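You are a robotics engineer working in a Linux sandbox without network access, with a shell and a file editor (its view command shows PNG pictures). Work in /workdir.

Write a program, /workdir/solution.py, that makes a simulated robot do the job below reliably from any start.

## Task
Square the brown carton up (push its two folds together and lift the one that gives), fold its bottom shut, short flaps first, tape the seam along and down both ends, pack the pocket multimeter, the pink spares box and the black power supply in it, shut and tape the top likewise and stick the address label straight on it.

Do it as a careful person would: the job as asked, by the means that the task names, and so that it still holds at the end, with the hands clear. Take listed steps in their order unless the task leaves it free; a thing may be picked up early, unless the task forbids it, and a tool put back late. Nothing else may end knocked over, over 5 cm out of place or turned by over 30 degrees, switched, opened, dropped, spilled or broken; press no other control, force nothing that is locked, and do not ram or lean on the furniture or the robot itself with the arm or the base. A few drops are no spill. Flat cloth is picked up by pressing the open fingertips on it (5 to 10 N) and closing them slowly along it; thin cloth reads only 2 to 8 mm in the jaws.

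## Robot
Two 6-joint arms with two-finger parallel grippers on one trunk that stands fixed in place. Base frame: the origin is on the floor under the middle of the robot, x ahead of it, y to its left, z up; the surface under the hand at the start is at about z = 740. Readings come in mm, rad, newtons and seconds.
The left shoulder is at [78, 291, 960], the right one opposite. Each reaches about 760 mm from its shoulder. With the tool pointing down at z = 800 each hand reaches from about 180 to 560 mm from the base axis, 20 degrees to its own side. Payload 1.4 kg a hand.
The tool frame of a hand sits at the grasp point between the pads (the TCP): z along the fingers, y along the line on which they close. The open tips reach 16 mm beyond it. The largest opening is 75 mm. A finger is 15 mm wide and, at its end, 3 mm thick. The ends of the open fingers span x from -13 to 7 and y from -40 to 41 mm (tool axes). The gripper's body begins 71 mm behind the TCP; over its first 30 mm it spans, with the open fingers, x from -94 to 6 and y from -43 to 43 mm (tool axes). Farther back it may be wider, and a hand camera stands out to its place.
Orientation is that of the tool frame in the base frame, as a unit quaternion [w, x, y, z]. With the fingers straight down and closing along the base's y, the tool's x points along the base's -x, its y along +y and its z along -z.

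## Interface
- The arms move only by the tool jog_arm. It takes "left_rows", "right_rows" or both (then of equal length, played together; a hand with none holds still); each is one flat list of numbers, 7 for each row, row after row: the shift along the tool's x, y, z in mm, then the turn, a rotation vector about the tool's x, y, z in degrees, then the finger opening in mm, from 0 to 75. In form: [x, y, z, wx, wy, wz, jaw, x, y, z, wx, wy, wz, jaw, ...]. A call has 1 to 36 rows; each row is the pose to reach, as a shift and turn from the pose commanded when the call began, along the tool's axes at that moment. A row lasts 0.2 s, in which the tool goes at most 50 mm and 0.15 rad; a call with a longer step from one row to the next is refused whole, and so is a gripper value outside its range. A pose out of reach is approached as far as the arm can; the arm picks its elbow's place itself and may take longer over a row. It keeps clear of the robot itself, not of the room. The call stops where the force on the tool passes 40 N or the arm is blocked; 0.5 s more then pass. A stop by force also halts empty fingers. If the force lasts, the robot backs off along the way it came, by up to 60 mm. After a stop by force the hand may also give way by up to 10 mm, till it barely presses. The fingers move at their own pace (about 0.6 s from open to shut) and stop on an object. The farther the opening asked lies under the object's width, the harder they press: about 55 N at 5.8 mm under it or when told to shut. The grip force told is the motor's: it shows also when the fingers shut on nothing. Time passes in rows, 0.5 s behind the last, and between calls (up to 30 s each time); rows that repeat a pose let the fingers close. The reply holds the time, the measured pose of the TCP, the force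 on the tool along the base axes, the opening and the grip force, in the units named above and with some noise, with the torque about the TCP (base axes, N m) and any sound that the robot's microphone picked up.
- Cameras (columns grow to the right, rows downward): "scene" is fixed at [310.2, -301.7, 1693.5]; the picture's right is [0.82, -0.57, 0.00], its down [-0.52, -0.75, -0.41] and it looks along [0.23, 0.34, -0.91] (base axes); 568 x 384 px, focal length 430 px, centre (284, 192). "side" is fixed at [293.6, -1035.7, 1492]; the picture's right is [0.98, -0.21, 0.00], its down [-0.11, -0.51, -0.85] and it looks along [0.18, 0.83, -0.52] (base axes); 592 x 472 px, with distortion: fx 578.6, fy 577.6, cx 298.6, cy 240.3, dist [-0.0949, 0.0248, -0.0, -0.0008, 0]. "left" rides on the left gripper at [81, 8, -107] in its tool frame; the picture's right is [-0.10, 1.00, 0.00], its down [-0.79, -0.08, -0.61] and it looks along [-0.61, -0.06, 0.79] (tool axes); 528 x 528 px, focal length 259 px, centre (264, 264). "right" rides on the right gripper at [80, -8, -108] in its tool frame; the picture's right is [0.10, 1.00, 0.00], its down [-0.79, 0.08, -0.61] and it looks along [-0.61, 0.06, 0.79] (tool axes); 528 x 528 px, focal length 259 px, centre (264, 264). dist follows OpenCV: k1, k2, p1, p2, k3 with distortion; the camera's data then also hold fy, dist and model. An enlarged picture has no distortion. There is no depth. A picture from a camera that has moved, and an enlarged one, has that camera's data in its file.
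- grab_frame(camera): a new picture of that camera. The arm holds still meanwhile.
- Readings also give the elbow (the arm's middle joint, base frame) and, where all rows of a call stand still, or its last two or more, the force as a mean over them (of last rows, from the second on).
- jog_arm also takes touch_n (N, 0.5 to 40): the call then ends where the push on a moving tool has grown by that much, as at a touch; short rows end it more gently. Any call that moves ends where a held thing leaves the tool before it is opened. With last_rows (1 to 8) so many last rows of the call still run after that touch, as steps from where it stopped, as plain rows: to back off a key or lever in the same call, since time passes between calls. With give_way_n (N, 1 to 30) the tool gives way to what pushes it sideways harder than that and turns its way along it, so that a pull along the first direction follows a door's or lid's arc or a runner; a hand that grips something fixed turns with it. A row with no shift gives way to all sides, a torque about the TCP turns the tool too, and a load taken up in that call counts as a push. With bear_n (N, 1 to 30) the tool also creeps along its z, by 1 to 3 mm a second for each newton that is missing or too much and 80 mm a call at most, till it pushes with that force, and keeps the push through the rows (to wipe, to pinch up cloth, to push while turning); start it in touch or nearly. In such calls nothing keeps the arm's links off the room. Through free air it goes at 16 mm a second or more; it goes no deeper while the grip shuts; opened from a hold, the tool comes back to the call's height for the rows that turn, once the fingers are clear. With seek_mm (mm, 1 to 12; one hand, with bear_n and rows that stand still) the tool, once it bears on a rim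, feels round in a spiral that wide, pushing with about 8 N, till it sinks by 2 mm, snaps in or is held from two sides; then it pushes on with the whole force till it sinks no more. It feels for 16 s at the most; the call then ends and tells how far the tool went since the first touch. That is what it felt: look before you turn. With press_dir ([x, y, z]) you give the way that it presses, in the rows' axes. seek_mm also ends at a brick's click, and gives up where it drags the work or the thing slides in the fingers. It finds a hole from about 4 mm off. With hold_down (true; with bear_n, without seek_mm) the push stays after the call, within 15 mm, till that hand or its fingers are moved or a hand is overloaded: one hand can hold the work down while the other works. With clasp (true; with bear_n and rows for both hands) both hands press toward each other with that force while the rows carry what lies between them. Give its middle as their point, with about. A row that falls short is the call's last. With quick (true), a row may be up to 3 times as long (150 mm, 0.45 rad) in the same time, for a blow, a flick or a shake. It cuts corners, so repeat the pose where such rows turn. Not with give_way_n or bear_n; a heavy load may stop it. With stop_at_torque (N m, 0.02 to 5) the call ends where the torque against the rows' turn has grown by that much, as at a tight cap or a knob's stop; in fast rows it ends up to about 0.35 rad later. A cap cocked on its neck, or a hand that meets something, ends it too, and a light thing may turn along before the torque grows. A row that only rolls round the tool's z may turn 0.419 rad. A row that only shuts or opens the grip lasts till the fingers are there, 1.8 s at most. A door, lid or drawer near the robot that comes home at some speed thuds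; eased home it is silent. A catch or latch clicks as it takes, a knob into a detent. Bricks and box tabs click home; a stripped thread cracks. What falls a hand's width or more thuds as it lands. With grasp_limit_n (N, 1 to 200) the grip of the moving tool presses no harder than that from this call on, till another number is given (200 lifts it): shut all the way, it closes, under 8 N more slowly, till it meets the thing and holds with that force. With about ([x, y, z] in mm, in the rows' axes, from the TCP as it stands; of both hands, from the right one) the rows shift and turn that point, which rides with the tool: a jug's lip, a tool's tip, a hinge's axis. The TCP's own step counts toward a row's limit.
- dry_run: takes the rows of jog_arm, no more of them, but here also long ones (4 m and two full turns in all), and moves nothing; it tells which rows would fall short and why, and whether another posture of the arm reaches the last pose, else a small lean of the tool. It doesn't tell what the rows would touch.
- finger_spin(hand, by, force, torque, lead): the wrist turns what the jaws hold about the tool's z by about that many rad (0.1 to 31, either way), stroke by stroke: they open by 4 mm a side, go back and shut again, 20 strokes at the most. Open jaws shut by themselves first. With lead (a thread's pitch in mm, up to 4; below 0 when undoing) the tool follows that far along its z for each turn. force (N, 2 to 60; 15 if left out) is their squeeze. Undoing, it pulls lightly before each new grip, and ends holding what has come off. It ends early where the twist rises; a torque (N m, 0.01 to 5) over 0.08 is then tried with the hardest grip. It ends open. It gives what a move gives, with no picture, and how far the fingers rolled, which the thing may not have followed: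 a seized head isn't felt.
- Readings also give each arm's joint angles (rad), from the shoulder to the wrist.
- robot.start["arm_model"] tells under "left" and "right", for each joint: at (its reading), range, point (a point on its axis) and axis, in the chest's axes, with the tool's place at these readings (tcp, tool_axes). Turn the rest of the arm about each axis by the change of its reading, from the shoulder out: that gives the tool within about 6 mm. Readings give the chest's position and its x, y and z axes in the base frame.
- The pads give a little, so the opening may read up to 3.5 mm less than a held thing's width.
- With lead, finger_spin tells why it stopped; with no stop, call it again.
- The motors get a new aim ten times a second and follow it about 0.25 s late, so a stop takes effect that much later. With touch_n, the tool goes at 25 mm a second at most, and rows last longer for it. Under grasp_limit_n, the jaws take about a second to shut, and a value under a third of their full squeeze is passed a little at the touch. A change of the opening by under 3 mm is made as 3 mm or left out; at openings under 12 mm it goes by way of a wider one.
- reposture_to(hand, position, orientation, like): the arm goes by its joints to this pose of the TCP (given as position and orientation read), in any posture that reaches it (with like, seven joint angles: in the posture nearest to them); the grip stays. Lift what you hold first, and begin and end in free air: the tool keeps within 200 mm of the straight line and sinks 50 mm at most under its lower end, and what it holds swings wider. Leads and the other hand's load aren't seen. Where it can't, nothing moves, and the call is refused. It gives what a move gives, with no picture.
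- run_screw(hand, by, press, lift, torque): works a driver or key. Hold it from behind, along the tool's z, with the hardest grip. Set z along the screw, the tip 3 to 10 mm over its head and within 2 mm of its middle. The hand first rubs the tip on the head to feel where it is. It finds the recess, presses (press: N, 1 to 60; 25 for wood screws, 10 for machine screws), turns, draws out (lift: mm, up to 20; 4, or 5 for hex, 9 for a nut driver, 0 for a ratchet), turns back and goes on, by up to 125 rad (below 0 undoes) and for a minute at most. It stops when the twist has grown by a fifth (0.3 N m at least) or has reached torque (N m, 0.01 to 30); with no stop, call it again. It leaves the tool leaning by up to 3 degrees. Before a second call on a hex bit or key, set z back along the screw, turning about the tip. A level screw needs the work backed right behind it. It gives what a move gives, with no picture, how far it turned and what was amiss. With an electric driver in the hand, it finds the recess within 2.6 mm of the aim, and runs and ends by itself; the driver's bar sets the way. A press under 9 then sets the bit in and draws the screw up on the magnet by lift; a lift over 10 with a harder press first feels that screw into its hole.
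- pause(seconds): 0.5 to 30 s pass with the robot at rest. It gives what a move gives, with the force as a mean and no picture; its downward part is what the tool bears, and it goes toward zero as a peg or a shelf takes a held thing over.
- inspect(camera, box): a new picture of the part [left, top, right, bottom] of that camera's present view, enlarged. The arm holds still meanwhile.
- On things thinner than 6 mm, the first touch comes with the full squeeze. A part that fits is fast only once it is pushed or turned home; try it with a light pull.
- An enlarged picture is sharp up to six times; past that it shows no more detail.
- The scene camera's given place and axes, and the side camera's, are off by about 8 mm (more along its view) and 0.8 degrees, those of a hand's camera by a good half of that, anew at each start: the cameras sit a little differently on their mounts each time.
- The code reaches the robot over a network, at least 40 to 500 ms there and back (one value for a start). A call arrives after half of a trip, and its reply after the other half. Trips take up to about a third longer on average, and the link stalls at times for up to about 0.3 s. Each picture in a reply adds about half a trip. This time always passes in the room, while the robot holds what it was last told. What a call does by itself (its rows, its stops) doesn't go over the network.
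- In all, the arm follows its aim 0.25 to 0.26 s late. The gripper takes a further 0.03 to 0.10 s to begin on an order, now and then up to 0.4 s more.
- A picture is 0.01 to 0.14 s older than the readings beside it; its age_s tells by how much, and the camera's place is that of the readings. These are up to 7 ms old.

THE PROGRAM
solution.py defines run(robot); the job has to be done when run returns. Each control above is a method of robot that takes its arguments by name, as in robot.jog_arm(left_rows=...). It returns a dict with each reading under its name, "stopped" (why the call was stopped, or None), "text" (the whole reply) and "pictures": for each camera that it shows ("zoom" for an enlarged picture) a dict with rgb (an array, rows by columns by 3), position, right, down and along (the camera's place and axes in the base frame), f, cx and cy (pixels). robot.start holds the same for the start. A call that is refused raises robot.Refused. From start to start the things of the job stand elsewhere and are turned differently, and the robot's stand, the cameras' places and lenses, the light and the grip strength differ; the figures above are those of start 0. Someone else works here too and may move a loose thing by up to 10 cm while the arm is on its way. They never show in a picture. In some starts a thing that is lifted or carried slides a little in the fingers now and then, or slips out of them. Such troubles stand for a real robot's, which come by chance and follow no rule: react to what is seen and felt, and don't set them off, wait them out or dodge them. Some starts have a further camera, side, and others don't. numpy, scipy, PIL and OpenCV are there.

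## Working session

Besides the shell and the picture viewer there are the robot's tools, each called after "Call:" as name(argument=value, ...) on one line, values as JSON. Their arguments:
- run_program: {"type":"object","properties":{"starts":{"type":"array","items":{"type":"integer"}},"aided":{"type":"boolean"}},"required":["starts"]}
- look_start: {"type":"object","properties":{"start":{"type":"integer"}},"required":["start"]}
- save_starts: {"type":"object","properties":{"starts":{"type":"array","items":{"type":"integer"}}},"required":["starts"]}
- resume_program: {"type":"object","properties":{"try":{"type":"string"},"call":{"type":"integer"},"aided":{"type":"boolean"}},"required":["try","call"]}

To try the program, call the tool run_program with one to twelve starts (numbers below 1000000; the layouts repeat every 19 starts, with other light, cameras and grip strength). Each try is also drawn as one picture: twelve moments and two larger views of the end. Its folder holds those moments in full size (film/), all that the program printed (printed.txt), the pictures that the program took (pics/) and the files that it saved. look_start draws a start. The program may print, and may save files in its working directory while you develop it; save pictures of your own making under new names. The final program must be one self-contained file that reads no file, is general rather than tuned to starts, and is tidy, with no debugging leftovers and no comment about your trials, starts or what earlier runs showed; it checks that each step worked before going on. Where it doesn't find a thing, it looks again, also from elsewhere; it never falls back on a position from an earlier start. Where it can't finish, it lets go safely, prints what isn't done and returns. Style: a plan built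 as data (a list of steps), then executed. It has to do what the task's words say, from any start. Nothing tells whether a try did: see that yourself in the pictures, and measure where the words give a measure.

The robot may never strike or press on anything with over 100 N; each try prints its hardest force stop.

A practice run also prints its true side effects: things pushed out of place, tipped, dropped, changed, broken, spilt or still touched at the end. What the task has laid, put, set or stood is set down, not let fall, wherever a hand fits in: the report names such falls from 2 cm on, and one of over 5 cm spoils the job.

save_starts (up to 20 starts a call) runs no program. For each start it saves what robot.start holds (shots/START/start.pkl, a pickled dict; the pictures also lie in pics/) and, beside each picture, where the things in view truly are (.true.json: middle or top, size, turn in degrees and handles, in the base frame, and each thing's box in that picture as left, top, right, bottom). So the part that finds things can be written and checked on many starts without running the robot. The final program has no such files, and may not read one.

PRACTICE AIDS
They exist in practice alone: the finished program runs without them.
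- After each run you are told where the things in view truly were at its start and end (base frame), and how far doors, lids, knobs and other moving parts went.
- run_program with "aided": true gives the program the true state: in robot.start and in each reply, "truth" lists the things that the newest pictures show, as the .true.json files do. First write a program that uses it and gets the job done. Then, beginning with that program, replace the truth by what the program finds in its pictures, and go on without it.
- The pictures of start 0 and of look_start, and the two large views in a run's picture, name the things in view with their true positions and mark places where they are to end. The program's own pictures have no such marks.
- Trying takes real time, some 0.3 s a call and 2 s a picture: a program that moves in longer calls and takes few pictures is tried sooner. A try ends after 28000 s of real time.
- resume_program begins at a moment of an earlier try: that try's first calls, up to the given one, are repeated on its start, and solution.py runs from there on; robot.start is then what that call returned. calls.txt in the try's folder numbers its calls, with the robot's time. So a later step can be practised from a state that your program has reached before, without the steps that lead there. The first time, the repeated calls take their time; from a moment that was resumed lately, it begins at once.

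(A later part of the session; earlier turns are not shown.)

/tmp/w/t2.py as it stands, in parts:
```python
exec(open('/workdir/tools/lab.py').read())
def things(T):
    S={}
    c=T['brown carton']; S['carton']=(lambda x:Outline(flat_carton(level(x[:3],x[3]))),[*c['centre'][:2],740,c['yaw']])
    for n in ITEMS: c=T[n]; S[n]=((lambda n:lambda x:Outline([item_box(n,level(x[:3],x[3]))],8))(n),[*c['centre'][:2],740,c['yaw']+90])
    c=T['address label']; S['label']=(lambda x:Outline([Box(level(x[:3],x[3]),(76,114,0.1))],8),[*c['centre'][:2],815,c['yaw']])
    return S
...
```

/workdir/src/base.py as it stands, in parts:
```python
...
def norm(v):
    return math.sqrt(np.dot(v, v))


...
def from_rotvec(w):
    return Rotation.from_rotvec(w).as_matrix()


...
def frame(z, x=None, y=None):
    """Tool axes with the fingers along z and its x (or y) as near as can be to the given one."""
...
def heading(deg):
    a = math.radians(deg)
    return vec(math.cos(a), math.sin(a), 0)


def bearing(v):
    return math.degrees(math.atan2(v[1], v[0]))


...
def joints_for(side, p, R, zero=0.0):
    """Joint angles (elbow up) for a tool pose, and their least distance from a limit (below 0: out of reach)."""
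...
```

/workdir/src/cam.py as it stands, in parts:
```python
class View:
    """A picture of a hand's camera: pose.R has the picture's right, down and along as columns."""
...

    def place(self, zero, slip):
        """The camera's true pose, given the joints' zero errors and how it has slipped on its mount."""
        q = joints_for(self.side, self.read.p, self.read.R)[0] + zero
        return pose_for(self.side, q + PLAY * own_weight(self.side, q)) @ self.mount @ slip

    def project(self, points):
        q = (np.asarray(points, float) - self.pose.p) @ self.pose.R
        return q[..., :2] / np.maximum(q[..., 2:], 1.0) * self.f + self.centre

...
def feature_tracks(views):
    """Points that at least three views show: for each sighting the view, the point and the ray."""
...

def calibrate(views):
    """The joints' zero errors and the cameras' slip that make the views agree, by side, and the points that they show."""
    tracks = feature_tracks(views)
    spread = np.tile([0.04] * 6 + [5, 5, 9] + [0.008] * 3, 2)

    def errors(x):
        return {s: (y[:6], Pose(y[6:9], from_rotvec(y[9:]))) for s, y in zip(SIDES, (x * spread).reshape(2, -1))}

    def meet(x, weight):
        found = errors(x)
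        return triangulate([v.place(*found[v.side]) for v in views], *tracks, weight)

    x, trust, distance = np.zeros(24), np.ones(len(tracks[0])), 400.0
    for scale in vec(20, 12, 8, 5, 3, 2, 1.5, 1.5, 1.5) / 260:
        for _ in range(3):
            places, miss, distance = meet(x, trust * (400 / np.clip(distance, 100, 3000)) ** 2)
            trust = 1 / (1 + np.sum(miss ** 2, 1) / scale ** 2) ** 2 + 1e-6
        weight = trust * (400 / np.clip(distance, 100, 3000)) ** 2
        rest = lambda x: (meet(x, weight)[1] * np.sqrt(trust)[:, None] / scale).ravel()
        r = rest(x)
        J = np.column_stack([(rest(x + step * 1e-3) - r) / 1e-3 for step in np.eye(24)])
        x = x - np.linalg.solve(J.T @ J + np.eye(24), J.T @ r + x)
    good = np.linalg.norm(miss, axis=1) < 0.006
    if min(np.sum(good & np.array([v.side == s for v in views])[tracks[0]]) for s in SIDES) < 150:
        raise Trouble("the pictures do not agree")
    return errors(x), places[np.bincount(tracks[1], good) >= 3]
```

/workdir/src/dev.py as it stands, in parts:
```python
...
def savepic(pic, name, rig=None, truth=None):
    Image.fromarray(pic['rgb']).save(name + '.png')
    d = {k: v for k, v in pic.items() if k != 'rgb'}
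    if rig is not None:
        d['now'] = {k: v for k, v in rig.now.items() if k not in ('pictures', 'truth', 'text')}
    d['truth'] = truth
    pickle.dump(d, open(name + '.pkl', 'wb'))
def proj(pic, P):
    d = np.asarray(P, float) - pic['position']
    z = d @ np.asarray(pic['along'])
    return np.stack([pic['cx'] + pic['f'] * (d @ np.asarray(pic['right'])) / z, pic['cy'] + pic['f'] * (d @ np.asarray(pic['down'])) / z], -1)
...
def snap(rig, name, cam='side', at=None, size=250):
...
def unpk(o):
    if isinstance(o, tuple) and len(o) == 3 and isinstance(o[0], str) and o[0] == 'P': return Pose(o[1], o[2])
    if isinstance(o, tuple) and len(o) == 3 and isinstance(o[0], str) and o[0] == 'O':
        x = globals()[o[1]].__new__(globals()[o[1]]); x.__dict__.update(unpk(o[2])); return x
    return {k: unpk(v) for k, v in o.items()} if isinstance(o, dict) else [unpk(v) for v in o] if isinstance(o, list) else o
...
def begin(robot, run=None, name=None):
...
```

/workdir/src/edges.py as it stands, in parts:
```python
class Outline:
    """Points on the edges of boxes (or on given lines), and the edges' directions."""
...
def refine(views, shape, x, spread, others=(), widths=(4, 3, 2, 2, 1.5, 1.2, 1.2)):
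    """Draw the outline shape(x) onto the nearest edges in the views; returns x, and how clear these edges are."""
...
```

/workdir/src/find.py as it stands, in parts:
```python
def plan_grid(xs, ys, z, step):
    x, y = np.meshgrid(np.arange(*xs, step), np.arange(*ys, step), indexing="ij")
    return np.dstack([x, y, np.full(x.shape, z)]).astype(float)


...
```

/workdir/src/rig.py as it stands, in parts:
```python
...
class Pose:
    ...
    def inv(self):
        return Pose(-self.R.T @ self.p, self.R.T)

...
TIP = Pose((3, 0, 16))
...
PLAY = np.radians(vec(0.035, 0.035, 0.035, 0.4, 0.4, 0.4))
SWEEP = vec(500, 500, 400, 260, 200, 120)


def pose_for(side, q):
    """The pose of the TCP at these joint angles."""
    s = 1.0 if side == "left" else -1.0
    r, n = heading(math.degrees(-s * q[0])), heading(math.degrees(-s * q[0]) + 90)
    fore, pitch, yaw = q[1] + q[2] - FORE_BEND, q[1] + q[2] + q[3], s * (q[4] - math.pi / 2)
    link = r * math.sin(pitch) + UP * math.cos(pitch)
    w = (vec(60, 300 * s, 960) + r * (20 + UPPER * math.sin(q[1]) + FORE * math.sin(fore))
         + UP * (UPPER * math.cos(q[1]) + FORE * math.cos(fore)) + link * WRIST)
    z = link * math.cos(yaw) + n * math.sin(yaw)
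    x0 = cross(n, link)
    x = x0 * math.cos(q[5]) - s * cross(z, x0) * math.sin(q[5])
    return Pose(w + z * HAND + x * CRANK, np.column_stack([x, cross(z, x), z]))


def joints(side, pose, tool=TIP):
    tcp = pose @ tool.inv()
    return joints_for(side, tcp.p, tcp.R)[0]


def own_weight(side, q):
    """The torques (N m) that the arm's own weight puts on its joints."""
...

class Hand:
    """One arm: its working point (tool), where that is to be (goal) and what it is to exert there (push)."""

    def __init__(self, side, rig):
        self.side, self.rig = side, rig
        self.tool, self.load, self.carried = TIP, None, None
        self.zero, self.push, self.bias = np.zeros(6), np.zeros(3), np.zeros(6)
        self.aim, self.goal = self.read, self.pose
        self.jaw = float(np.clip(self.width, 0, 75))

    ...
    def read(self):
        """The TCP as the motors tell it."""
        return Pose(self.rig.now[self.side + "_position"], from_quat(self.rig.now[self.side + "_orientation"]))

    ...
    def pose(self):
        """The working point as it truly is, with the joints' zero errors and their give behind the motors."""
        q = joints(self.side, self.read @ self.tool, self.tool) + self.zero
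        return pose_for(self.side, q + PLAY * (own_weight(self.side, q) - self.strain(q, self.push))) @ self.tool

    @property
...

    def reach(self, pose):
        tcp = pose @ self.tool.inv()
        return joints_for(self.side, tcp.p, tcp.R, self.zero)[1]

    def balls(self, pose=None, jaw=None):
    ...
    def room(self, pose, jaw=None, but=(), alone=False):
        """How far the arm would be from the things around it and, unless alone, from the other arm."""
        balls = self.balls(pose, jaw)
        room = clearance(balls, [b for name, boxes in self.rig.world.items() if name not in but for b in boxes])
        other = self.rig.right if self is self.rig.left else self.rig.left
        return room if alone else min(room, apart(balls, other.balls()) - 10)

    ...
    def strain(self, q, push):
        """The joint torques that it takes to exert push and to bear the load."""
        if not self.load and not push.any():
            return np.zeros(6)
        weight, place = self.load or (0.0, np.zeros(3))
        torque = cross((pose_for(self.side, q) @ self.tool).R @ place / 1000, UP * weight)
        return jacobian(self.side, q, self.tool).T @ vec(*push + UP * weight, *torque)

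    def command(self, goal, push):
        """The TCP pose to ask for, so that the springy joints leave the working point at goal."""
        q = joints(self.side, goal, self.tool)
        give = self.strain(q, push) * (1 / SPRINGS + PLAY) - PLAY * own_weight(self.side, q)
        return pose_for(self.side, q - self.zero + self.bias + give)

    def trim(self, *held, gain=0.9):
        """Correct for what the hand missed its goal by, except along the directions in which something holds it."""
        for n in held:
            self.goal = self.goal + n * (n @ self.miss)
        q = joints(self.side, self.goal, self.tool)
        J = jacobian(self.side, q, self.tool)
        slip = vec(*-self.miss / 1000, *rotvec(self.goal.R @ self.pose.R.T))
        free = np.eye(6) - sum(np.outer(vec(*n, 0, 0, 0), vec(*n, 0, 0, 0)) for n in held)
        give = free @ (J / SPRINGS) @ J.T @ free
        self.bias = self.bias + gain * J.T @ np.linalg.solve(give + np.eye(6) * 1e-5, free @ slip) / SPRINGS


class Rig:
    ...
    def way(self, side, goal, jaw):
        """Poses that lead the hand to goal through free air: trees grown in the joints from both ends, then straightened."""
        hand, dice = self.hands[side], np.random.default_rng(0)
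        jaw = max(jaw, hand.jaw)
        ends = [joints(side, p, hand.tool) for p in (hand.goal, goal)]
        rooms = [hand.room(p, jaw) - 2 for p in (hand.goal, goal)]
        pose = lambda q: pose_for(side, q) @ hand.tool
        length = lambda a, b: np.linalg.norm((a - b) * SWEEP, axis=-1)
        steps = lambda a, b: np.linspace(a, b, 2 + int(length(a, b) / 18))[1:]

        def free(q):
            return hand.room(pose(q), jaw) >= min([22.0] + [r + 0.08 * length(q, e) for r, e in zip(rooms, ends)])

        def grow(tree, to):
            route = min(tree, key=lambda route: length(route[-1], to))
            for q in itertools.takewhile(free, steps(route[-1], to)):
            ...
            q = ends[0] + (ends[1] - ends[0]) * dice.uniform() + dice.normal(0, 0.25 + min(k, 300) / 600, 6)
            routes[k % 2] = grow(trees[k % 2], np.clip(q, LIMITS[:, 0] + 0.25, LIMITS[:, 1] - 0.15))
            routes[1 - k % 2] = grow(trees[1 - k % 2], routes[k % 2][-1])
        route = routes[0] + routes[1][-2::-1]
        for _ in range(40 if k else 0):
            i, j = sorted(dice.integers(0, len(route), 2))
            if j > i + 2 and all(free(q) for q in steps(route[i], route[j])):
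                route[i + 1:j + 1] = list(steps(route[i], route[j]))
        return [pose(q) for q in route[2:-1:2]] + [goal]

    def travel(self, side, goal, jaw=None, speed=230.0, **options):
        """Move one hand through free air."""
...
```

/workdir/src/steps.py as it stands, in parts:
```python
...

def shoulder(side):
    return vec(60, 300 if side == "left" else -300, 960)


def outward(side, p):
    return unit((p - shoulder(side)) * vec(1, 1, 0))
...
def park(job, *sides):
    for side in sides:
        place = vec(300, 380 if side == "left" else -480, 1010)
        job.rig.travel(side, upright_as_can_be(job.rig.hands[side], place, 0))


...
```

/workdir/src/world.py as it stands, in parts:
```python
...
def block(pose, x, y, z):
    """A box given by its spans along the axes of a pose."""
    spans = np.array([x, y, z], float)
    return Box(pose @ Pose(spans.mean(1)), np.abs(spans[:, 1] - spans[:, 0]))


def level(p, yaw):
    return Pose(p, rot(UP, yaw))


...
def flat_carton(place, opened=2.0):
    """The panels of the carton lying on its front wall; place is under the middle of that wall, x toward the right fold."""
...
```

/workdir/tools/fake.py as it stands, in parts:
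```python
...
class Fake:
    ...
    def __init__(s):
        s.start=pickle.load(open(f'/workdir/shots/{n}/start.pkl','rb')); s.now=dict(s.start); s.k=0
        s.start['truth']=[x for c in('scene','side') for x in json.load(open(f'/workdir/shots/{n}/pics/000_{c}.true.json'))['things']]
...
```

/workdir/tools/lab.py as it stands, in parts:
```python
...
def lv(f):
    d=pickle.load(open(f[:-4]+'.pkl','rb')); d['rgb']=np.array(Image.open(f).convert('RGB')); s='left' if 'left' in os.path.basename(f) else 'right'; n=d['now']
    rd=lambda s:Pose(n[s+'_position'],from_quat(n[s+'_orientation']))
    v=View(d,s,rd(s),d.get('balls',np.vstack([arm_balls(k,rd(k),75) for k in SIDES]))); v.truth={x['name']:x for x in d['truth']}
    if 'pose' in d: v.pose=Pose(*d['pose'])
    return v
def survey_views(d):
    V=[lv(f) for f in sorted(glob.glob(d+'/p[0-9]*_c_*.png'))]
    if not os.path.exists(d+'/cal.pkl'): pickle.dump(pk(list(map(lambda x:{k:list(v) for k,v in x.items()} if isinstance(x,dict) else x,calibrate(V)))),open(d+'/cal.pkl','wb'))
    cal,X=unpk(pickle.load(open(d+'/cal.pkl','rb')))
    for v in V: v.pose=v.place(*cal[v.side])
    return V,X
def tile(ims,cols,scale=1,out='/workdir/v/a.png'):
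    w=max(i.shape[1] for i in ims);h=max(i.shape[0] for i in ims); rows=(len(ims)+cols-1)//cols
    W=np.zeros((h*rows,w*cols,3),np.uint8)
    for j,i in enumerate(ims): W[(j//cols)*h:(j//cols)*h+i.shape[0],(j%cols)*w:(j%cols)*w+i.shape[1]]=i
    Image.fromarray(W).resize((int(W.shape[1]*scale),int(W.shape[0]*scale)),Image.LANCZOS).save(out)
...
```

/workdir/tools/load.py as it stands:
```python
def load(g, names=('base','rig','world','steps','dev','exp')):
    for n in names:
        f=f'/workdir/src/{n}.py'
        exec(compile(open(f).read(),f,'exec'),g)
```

```bash
cd /workdir
python3 - <<'E'
import re
s=open('/workdir/src/rig.py').read()
s=s.replace('''def joints(side, pose, tool=TIP):
    tcp = pose @ tool.inv()
    return joints_for(side, tcp.p, tcp.R)[0]


''','')
s=s.replace('''class Hand:
''','''class Flaws:
    """How an arm differs from its readings: the joints' zeros, the place of its foot and the slip of its camera."""
    SPREAD = vec(0.012, 0.012, 0.015, 0.05, 0.025, 0.03, 11, 3, 3, 0.005, 0.005, 0.004, 3, 3, 9, 0.006, 0.006, 0.006)

    def __init__(self, side, x=np.zeros(18)):
        x, foot = x * self.SPREAD, Pose(shoulder(side))
        self.side, self.zero, self.slip = side, x[:6], Pose(x[12:15], from_rotvec(x[15:]))
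        self.base = foot @ Pose(x[6:9], from_rotvec(x[9:12] + FOOT_LEAN)) @ foot.inv()

    def true(self, read, strain=lambda q: 0.0):
        """The TCP as it truly is when the motors tell read."""
        q = joints_for(self.side, read.p, read.R)[0] + self.zero
        return self.base @ pose_for(self.side, q + PLAY * (own_weight(self.side, q) - strain(q)))

    def joints(self, tcp):
        """The true joint angles for a pose of the TCP, and the room left to their limits."""
        tcp = self.base.inv() @ tcp
        return joints_for(self.side, tcp.p, tcp.R, self.zero)


class Hand:
''')
s=s.replace('''SWEEP = vec(500, 500, 400, 260, 200, 120)
''','''FOOT_LEAN = np.radians(vec(0, -0.85, 0))
SWEEP = vec(500, 500, 400, 260, 200, 120)


def shoulder(side):
    return vec(60, 300 if side == "left" else -300, 960)
''')
s=s.replace("self.zero, self.push, self.bias = np.zeros(6), np.zeros(3), np.zeros(6)","self.flaws, self.push, self.bias = Flaws(side), np.zeros(3), np.zeros(6)")
s=s.replace('''        """The working point as it truly is, with the joints' zero errors and their give behind the motors."""
        q = joints(self.side, self.read @ self.tool, self.tool) + self.zero
        return pose_for(self.side, q + PLAY * (own_weight(self.side, q) - self.strain(q, self.push))) @ self.tool
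''','''        """The working point as it truly is."""
        return self.flaws.true(self.read, lambda q: self.strain(q, self.push)) @ self.tool
''')
s=s.replace('''    def reach(self, pose):
        tcp = pose @ self.tool.inv()
        return joints_for(self.side, tcp.p, tcp.R, self.zero)[1]
''','''    def joints(self, pose):
        return self.flaws.joints(pose @ self.tool.inv())[0]

    def posed(self, q):
        return self.flaws.base @ pose_for(self.side, q) @ self.tool

    def reach(self, pose):
        return self.flaws.joints(pose @ self.tool.inv())[1]
''')
s=s.replace("q = joints(self.side, goal, self.tool)","q = self.joints(goal)").replace("q - self.zero + self.bias","q - self.flaws.zero + self.bias").replace("q = joints(self.side, self.goal, self.tool)","q = self.joints(self.goal)")
s=s.replace("ends = [joints(side, p, hand.tool) for p in (hand.goal, goal)]","ends = [hand.joints(p) for p in (hand.goal, goal)]").replace("        pose = lambda q: pose_for(side, q) @ hand.tool\n","").replace("hand.room(pose(q), jaw)","hand.room(hand.posed(q), jaw)").replace("[pose(q) for q in route","[hand.posed(q) for q in route")
s=s.replace('''    w = (vec(60, 300 * s, 960) + r''','''    w = (shoulder(side) + r''')
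open('/workdir/src/rig.py','w').write(s)
s=open('/workdir/src/steps.py').read()
s=s.replace('''def shoulder(side):
    return vec(60, 300 if side == "left" else -300, 960)


''','')
open('/workdir/src/steps.py','w').write(s)
s=open('/workdir/src/cam.py').read()
a=s.index('    def place(self'); b=s.index('    def project')
s=s[:a]+'''    def place(self, flaws):
        """The camera's true pose."""
        return flaws.true(self.read) @ self.mount @ flaws.slip

'''+s[b:]
s=s.replace('''    spread = np.tile([0.04] * 6 + [5, 5, 9] + [0.008] * 3, 2)

    def errors(x):
        return {s: (y[:6], Pose(y[6:9], from_rotvec(y[9:]))) for s, y in zip(SIDES, (x * spread).reshape(2, -1))}
''','''
    def errors(x):
        return {s: Flaws(s, y) for s, y in zip(SIDES, x.reshape(2, -1))}
''').replace("v.place(*found[v.side])","v.place(found[v.side])").replace("np.zeros(24)","np.zeros(36)").replace("np.eye(24)","np.eye(36)")
s=s.replace("def calibrate(views):\n    \"\"\"The joints' zero errors and the cameras' slip that make the views agree, by side, and the points that they show.\"\"\"\n    tracks = feature_tracks(views)\n","def calibrate(views, tracks=None):\n    \"\"\"The arms' flaws that make the views agree, by side, and the points that they show.\"\"\"\n    tracks = tracks or feature_tracks(views)\n")
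open('/workdir/src/cam.py','w').write(s)
s=open('/workdir/tools/lab.py').read()
a=s.index("    if not os.path.exists(d+'/cal.pkl')"); b=s.index("    return V,X")
s=s[:a]+'''    if not os.path.exists(d+'/cal2.pkl'): pickle.dump(pk(list(calibrate(V))),open(d+'/cal2.pkl','wb'))
    cal,X=unpk(pickle.load(open(d+'/cal2.pkl','rb')))
    for v in V: v.pose=v.place(cal[v.side])
'''+s[b:]
open('/workdir/tools/lab.py','w').write(s)
E
cat > /tmp/w/t6.py <<'E'
__name__='x'; exec(open('/tmp/w/t2.py').read())
OUT=pickle.load(open('/tmp/w/true_cams.pkl','rb'))
def level_fit(V,x0):
    sh=lambda y:Outline(flat_carton(Pose(y[:3],rot(UP,y[3])@from_rotvec(np.radians([y[4],y[5],0])))))
    y,c=refine(V,sh,[*x0,0,0],(10,10,10,3,1,1),widths=(8,8,6,5,4,3,2,2,1.5,1.2,1.2,1)); return Pose(y[:3],rot(UP,y[3])@from_rotvec(np.radians([y[4],y[5],0]))),y-[*x0,0,0],c
dice=np.random.default_rng(0)
for d in OUT:
    V=[lv(f) for f in sorted(glob.glob('/workdir/runs/'+d+'/p[0-9]*_c_*.png'))]; T={}
    for v in V: T.update(v.truth)
    x0=things(T)['carton'][1]; ref=None
    tests={s:[Pose(p,frame(heading(a)*sin(l)-UP*cos(l),x=-heading(a)-UP*.1)) for p,a,l in [(vec(x,y,z),a+dice.uniform(-30,30),l) for x,y,z,l in [(dice.uniform(300,550),dice.uniform(-250,100) if s=='left' else dice.uniform(-450,0),dice.uniform(760,900),dice.uniform(0,50)) for _ in range(60)] for a in [bearing(vec(x,y,0)-shoulder(s))]]] for s in SIDES}
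    tests={s:[g for g in G if joints_for(s,g.p,g.R)[1]>0.2] for s,G in tests.items()}
    for n in (20,14,14,10,10):
        W=[V[i+k] for k in (0,20) for i in sorted(dice.permutation(20 if n==20 else 18)[:n])]; t=time.time()
        cal,X=calibrate(W)
        for v in W: v.pose=v.place(cal[v.side])
        P,y,c=level_fit(W,x0); G=level(x0[:3],x0[3])@P.inv()
        tips={s:np.array([(G@cal[s].true(g)@TIP).p for g in tests[s]]) for s in SIDES}
        if ref is None:
            ref=tips; e=np.array([(G@v.pose).p-c[5] for v,c in zip(V,OUT[d])]); print(d,'cams vs truth',e.mean(0),e.std(0),'tip err',[(tips[s]-[(g@TIP).p for g in tests[s]]).mean(0) for s in SIDES])
        print('  ',n,y,round(c,2),[np.percentile(np.linalg.norm(tips[s]-ref[s],axis=1),[50,95]) for s in SIDES],round(time.time()-t))
E
python3 /tmp/w/t6.py
```

```text
045_start10 cams vs truth [-0.8  1.2  0.3] [0.7 1.  1.2] tip err [array([-0.8,  4.8, -3.3]), array([-4.7,  2.2,  8.6])]
   20 [10.8 -0.4 -1.8  0.1  0.2  0. ] 0.49 [array([0., 0.]), array([0., 0.])] 15
   14 [11.  -0.2 -2.   0.   0.3  0.1] 0.49 [array([0.5, 1. ]), array([0.5, 0.8])] 8
   14 [ 9.9 -0.5 -2.   0.   0.1  0.2] 0.49 [array([0.4, 1. ]), array([0.8, 1.1])] 8
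   10 [ 9.  -0.7 -2.6  0.1  0.1  0.3] 0.5 [array([2.2, 3. ]), array([2.1, 3.1])] 5
   10 [11.6 -0.3  0.6  0.2  0.  -0.1] 0.51 [array([0.9, 1.3]), array([1.8, 3.3])] 5
045_start13 cams vs truth [-1.5 -0.8  1.3] [1.3 1.4 1. ] tip err [array([-2.5, -2.1,  0.3]), array([-1.4, -1.2, -0.3])]
   20 [ 2.3 -2.8 -1.4 -0.9  0.1 -0.3] 0.45 [array([0., 0.]), array([0., 0.])] 14
   14 [ 2.6 -3.5 -1.1 -1.  -0.3 -0.4] 0.44 [array([0.9, 1.5]), array([1.9, 2.3])] 7
   14 [ 2.2 -3.1 -1.5 -0.9 -0.2 -0.4] 0.46 [array([0.4, 0.8]), array([1.6, 1.9])] 7
   10 [ 3.7 -3.5 -0.4 -0.8 -0.1 -0.4] 0.46 [array([1. , 1.4]), array([2. , 3.3])] 4
   10 [ 1.3 -2.5 -2.6 -0.8 -0.  -0.4] 0.46 [array([1.4, 2.3]), array([2.1, 2.5])] 4
045_start2 cams vs truth [1.2 1.8 0.4] [0.9 0.9 1.3] tip err [array([ 4.2, 11.4, -6.5]), array([-1.3, -2.1, -3.4])]
   20 [-12.1  -2.6  -0.2  -0.3   0.2  -0.1] 0.48 [array([0., 0.]), array([0., 0.])] 13
   14 [-12.5  -2.3   0.1  -0.3   0.3   0. ] 0.47 [array([0.6, 0.7]), array([0.5, 0.7])] 7
   14 [-12.4  -2.6   0.4  -0.3   0.2  -0.1] 0.48 [array([0.7, 0.9]), array([0.8, 1.2])] 7
   10 [-11.4  -2.3   0.2  -0.3   0.1   0.3] 0.53 [array([1.2, 1.8]), array([0.9, 1.2])] 4
   10 [-11.3  -4.8   1.2  -0.3   0.2  -0.3] 0.5 [array([1.5, 2.1]), array([2.3, 3.1])] 4
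```

```bash
cd /workdir && cat > /tmp/w/t7.py <<'E'
exec(open('/workdir/tools/lab.py').read())
ims=[]
for n in range(19):
    p=pickle.load(open(f'/workdir/shots/{n}/start.pkl','rb'))['pictures']['side' if n==1 else 'scene']
    g=plan_grid((120,950),(-800,450),760,4.2)[::-1,::-1]; uv=proj(p,g).astype(np.float32); im=cv2.remap(p['rgb'],uv[...,0],uv[...,1],cv2.INTER_LINEAR); cv2.putText(im,str(n),(4,16),0,.6,(0,255,0),2); ims.append(im)
tile(ims,4)
E
python3 /tmp/w/t7.py
```

```text
(no output)
```

View /workdir/v/a.png

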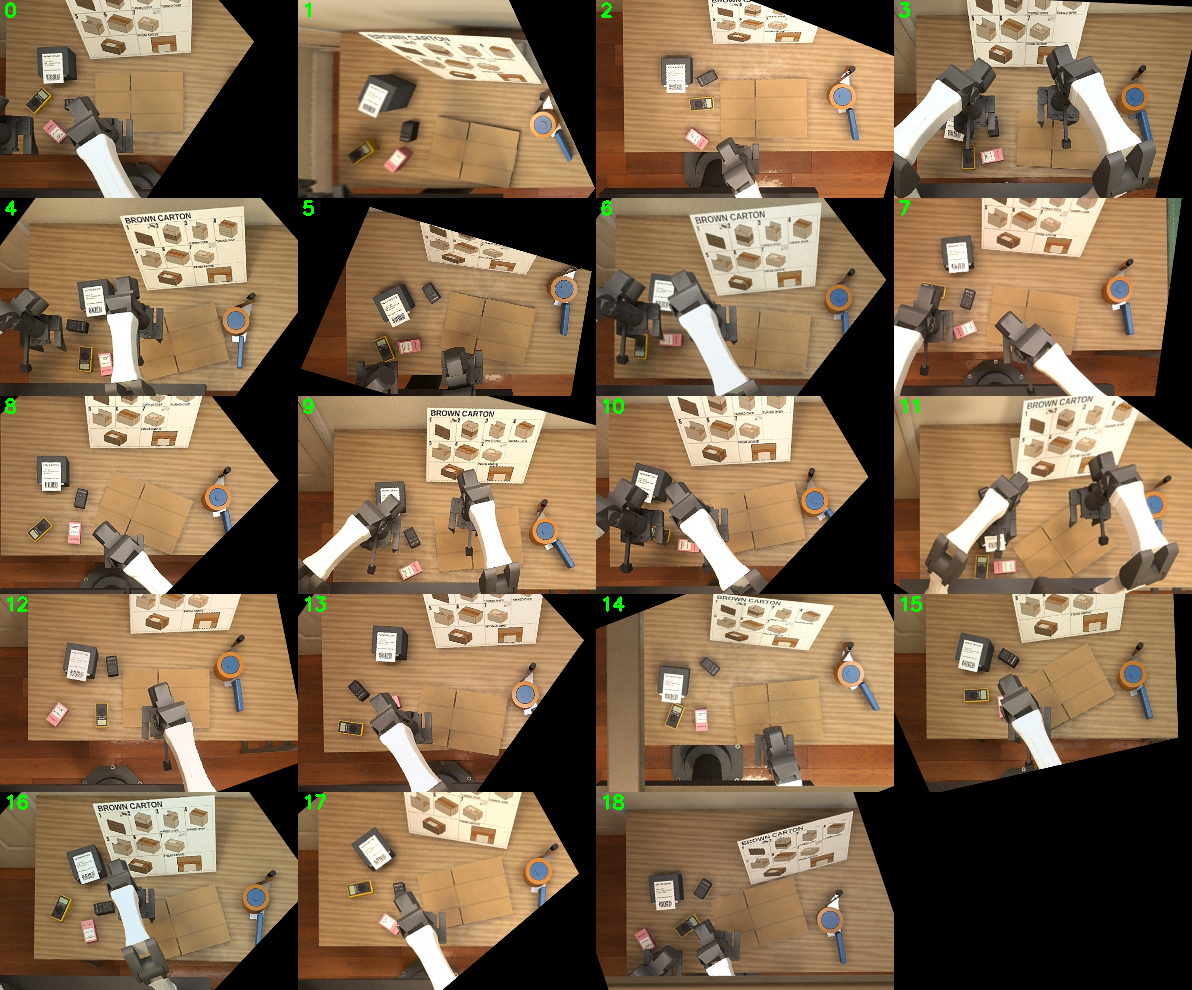

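```bash
cd /workdir && cat > src/look.py <<'E'
EYE = Pose((81, 0, -107), rot((0, -1, 0), 20))
SURVEY = {"left": [(300, 200), (480, 240), (620, 150), (340, 0), (560, 20), (420, -150), (640, -130)],
          "right": [(430, -590), (600, -520), (300, -330), (640, -300), (400, -130), (640, -100), (500, 60)]}
UNKNOWN = [block(Pose((0, 0, 0)), (150, 1100), (-900, 900), (TABLE, TABLE + 90)),
           block(Pose((0, 0, 0)), (615, 1100), (-900, 900), (TABLE, TABLE + 280))]


def viewpoints(hand, target, distance, dice, slant=(0, 50), count=10):
    """Free poses from which the hand's camera looks at a target, from all round."""
    poses = []
    for _ in range(600):
        lean = dice.uniform(*slant)
        sight = heading(dice.uniform(0, 360)) * sin(lean) - UP * cos(lean)
        eye = Pose(target - sight * distance * dice.uniform(0.8, 1.2), frame(sight, x=heading(dice.uniform(0, 360)) + UP * 0.3))
        pose = eye @ EYE.inv() @ hand.tool
        if hand.reach(pose) > 0.25 and hand.room(pose, 75) > 25:
            poses.append(pose)
            if len(poses) == count:
                break
    return poses


def snapshot(rig, side):
    hand = rig.hands[side]
    rig.now = rig.robot.grab_frame(camera=side)
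    balls = np.vstack([h.balls(h.pose, h.width) for h in rig.hands.values()])
    view = View(rig.now["pictures"][side], side, hand.read, lambda: hand.flaws.true(hand.read, lambda q: hand.strain(q, hand.push)), hand.flaws.slip, balls)
    return view


def survey_poses(hand, dice):
    """Poses that show all of the hand's side of the table, with the joints as differently bent as can be, in a short round."""
    chosen = [hand.goal]
    for x, y in SURVEY[hand.side] * 2:
        bent = np.array([hand.joints(p) for p in chosen])
        novelty = lambda pose: np.min(np.linalg.norm((bent - hand.joints(pose)) * vec(1.3, 1, 1, 1, 1, 0.5), axis=1))
        chosen += sorted(viewpoints(hand, vec(x, y, TABLE), 380, dice, count=6), key=novelty)[-1:]
    route = [chosen.pop(0)]
    while chosen:
        chosen.sort(key=lambda pose: norm((hand.joints(pose) - hand.joints(route[-1])) * SWEEP))
        route.append(chosen.pop(0))
    return route[1:]
E
cat > solution.py <<'E'
import sys; sys.path.insert(0,'/workdir/tools')
from load import load; load(globals(),('base','rig','world','cam','edges','look','steps','dev','exp'))
def run(robot):
    rig,S=begin(robot); job=Job(rig,S); dice=np.random.default_rng(1)
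    rig.world={'table':[TABLE_TOP],'stand':[STAND],'unknown':UNKNOWN}
    park(job,'left','right')
    for side in SIDES:
        t=time.time(); poses=survey_poses(rig.hands[side],dice); L(side,len(poses),time.time()-t)
        for g in poses:
            rig.travel(side,g,75,rest=2); snap(rig,'c',side)
        park(job,side)
    L(rig.now['clock'])
E
python3 tools/fake.py 10; cat /tmp/fake/log.txt; python3 tools/fake.py 17
```

```text
fake ok
left 14 0.18278241157531738
right 14 0.1785275936126709
0.0
fake ok
```

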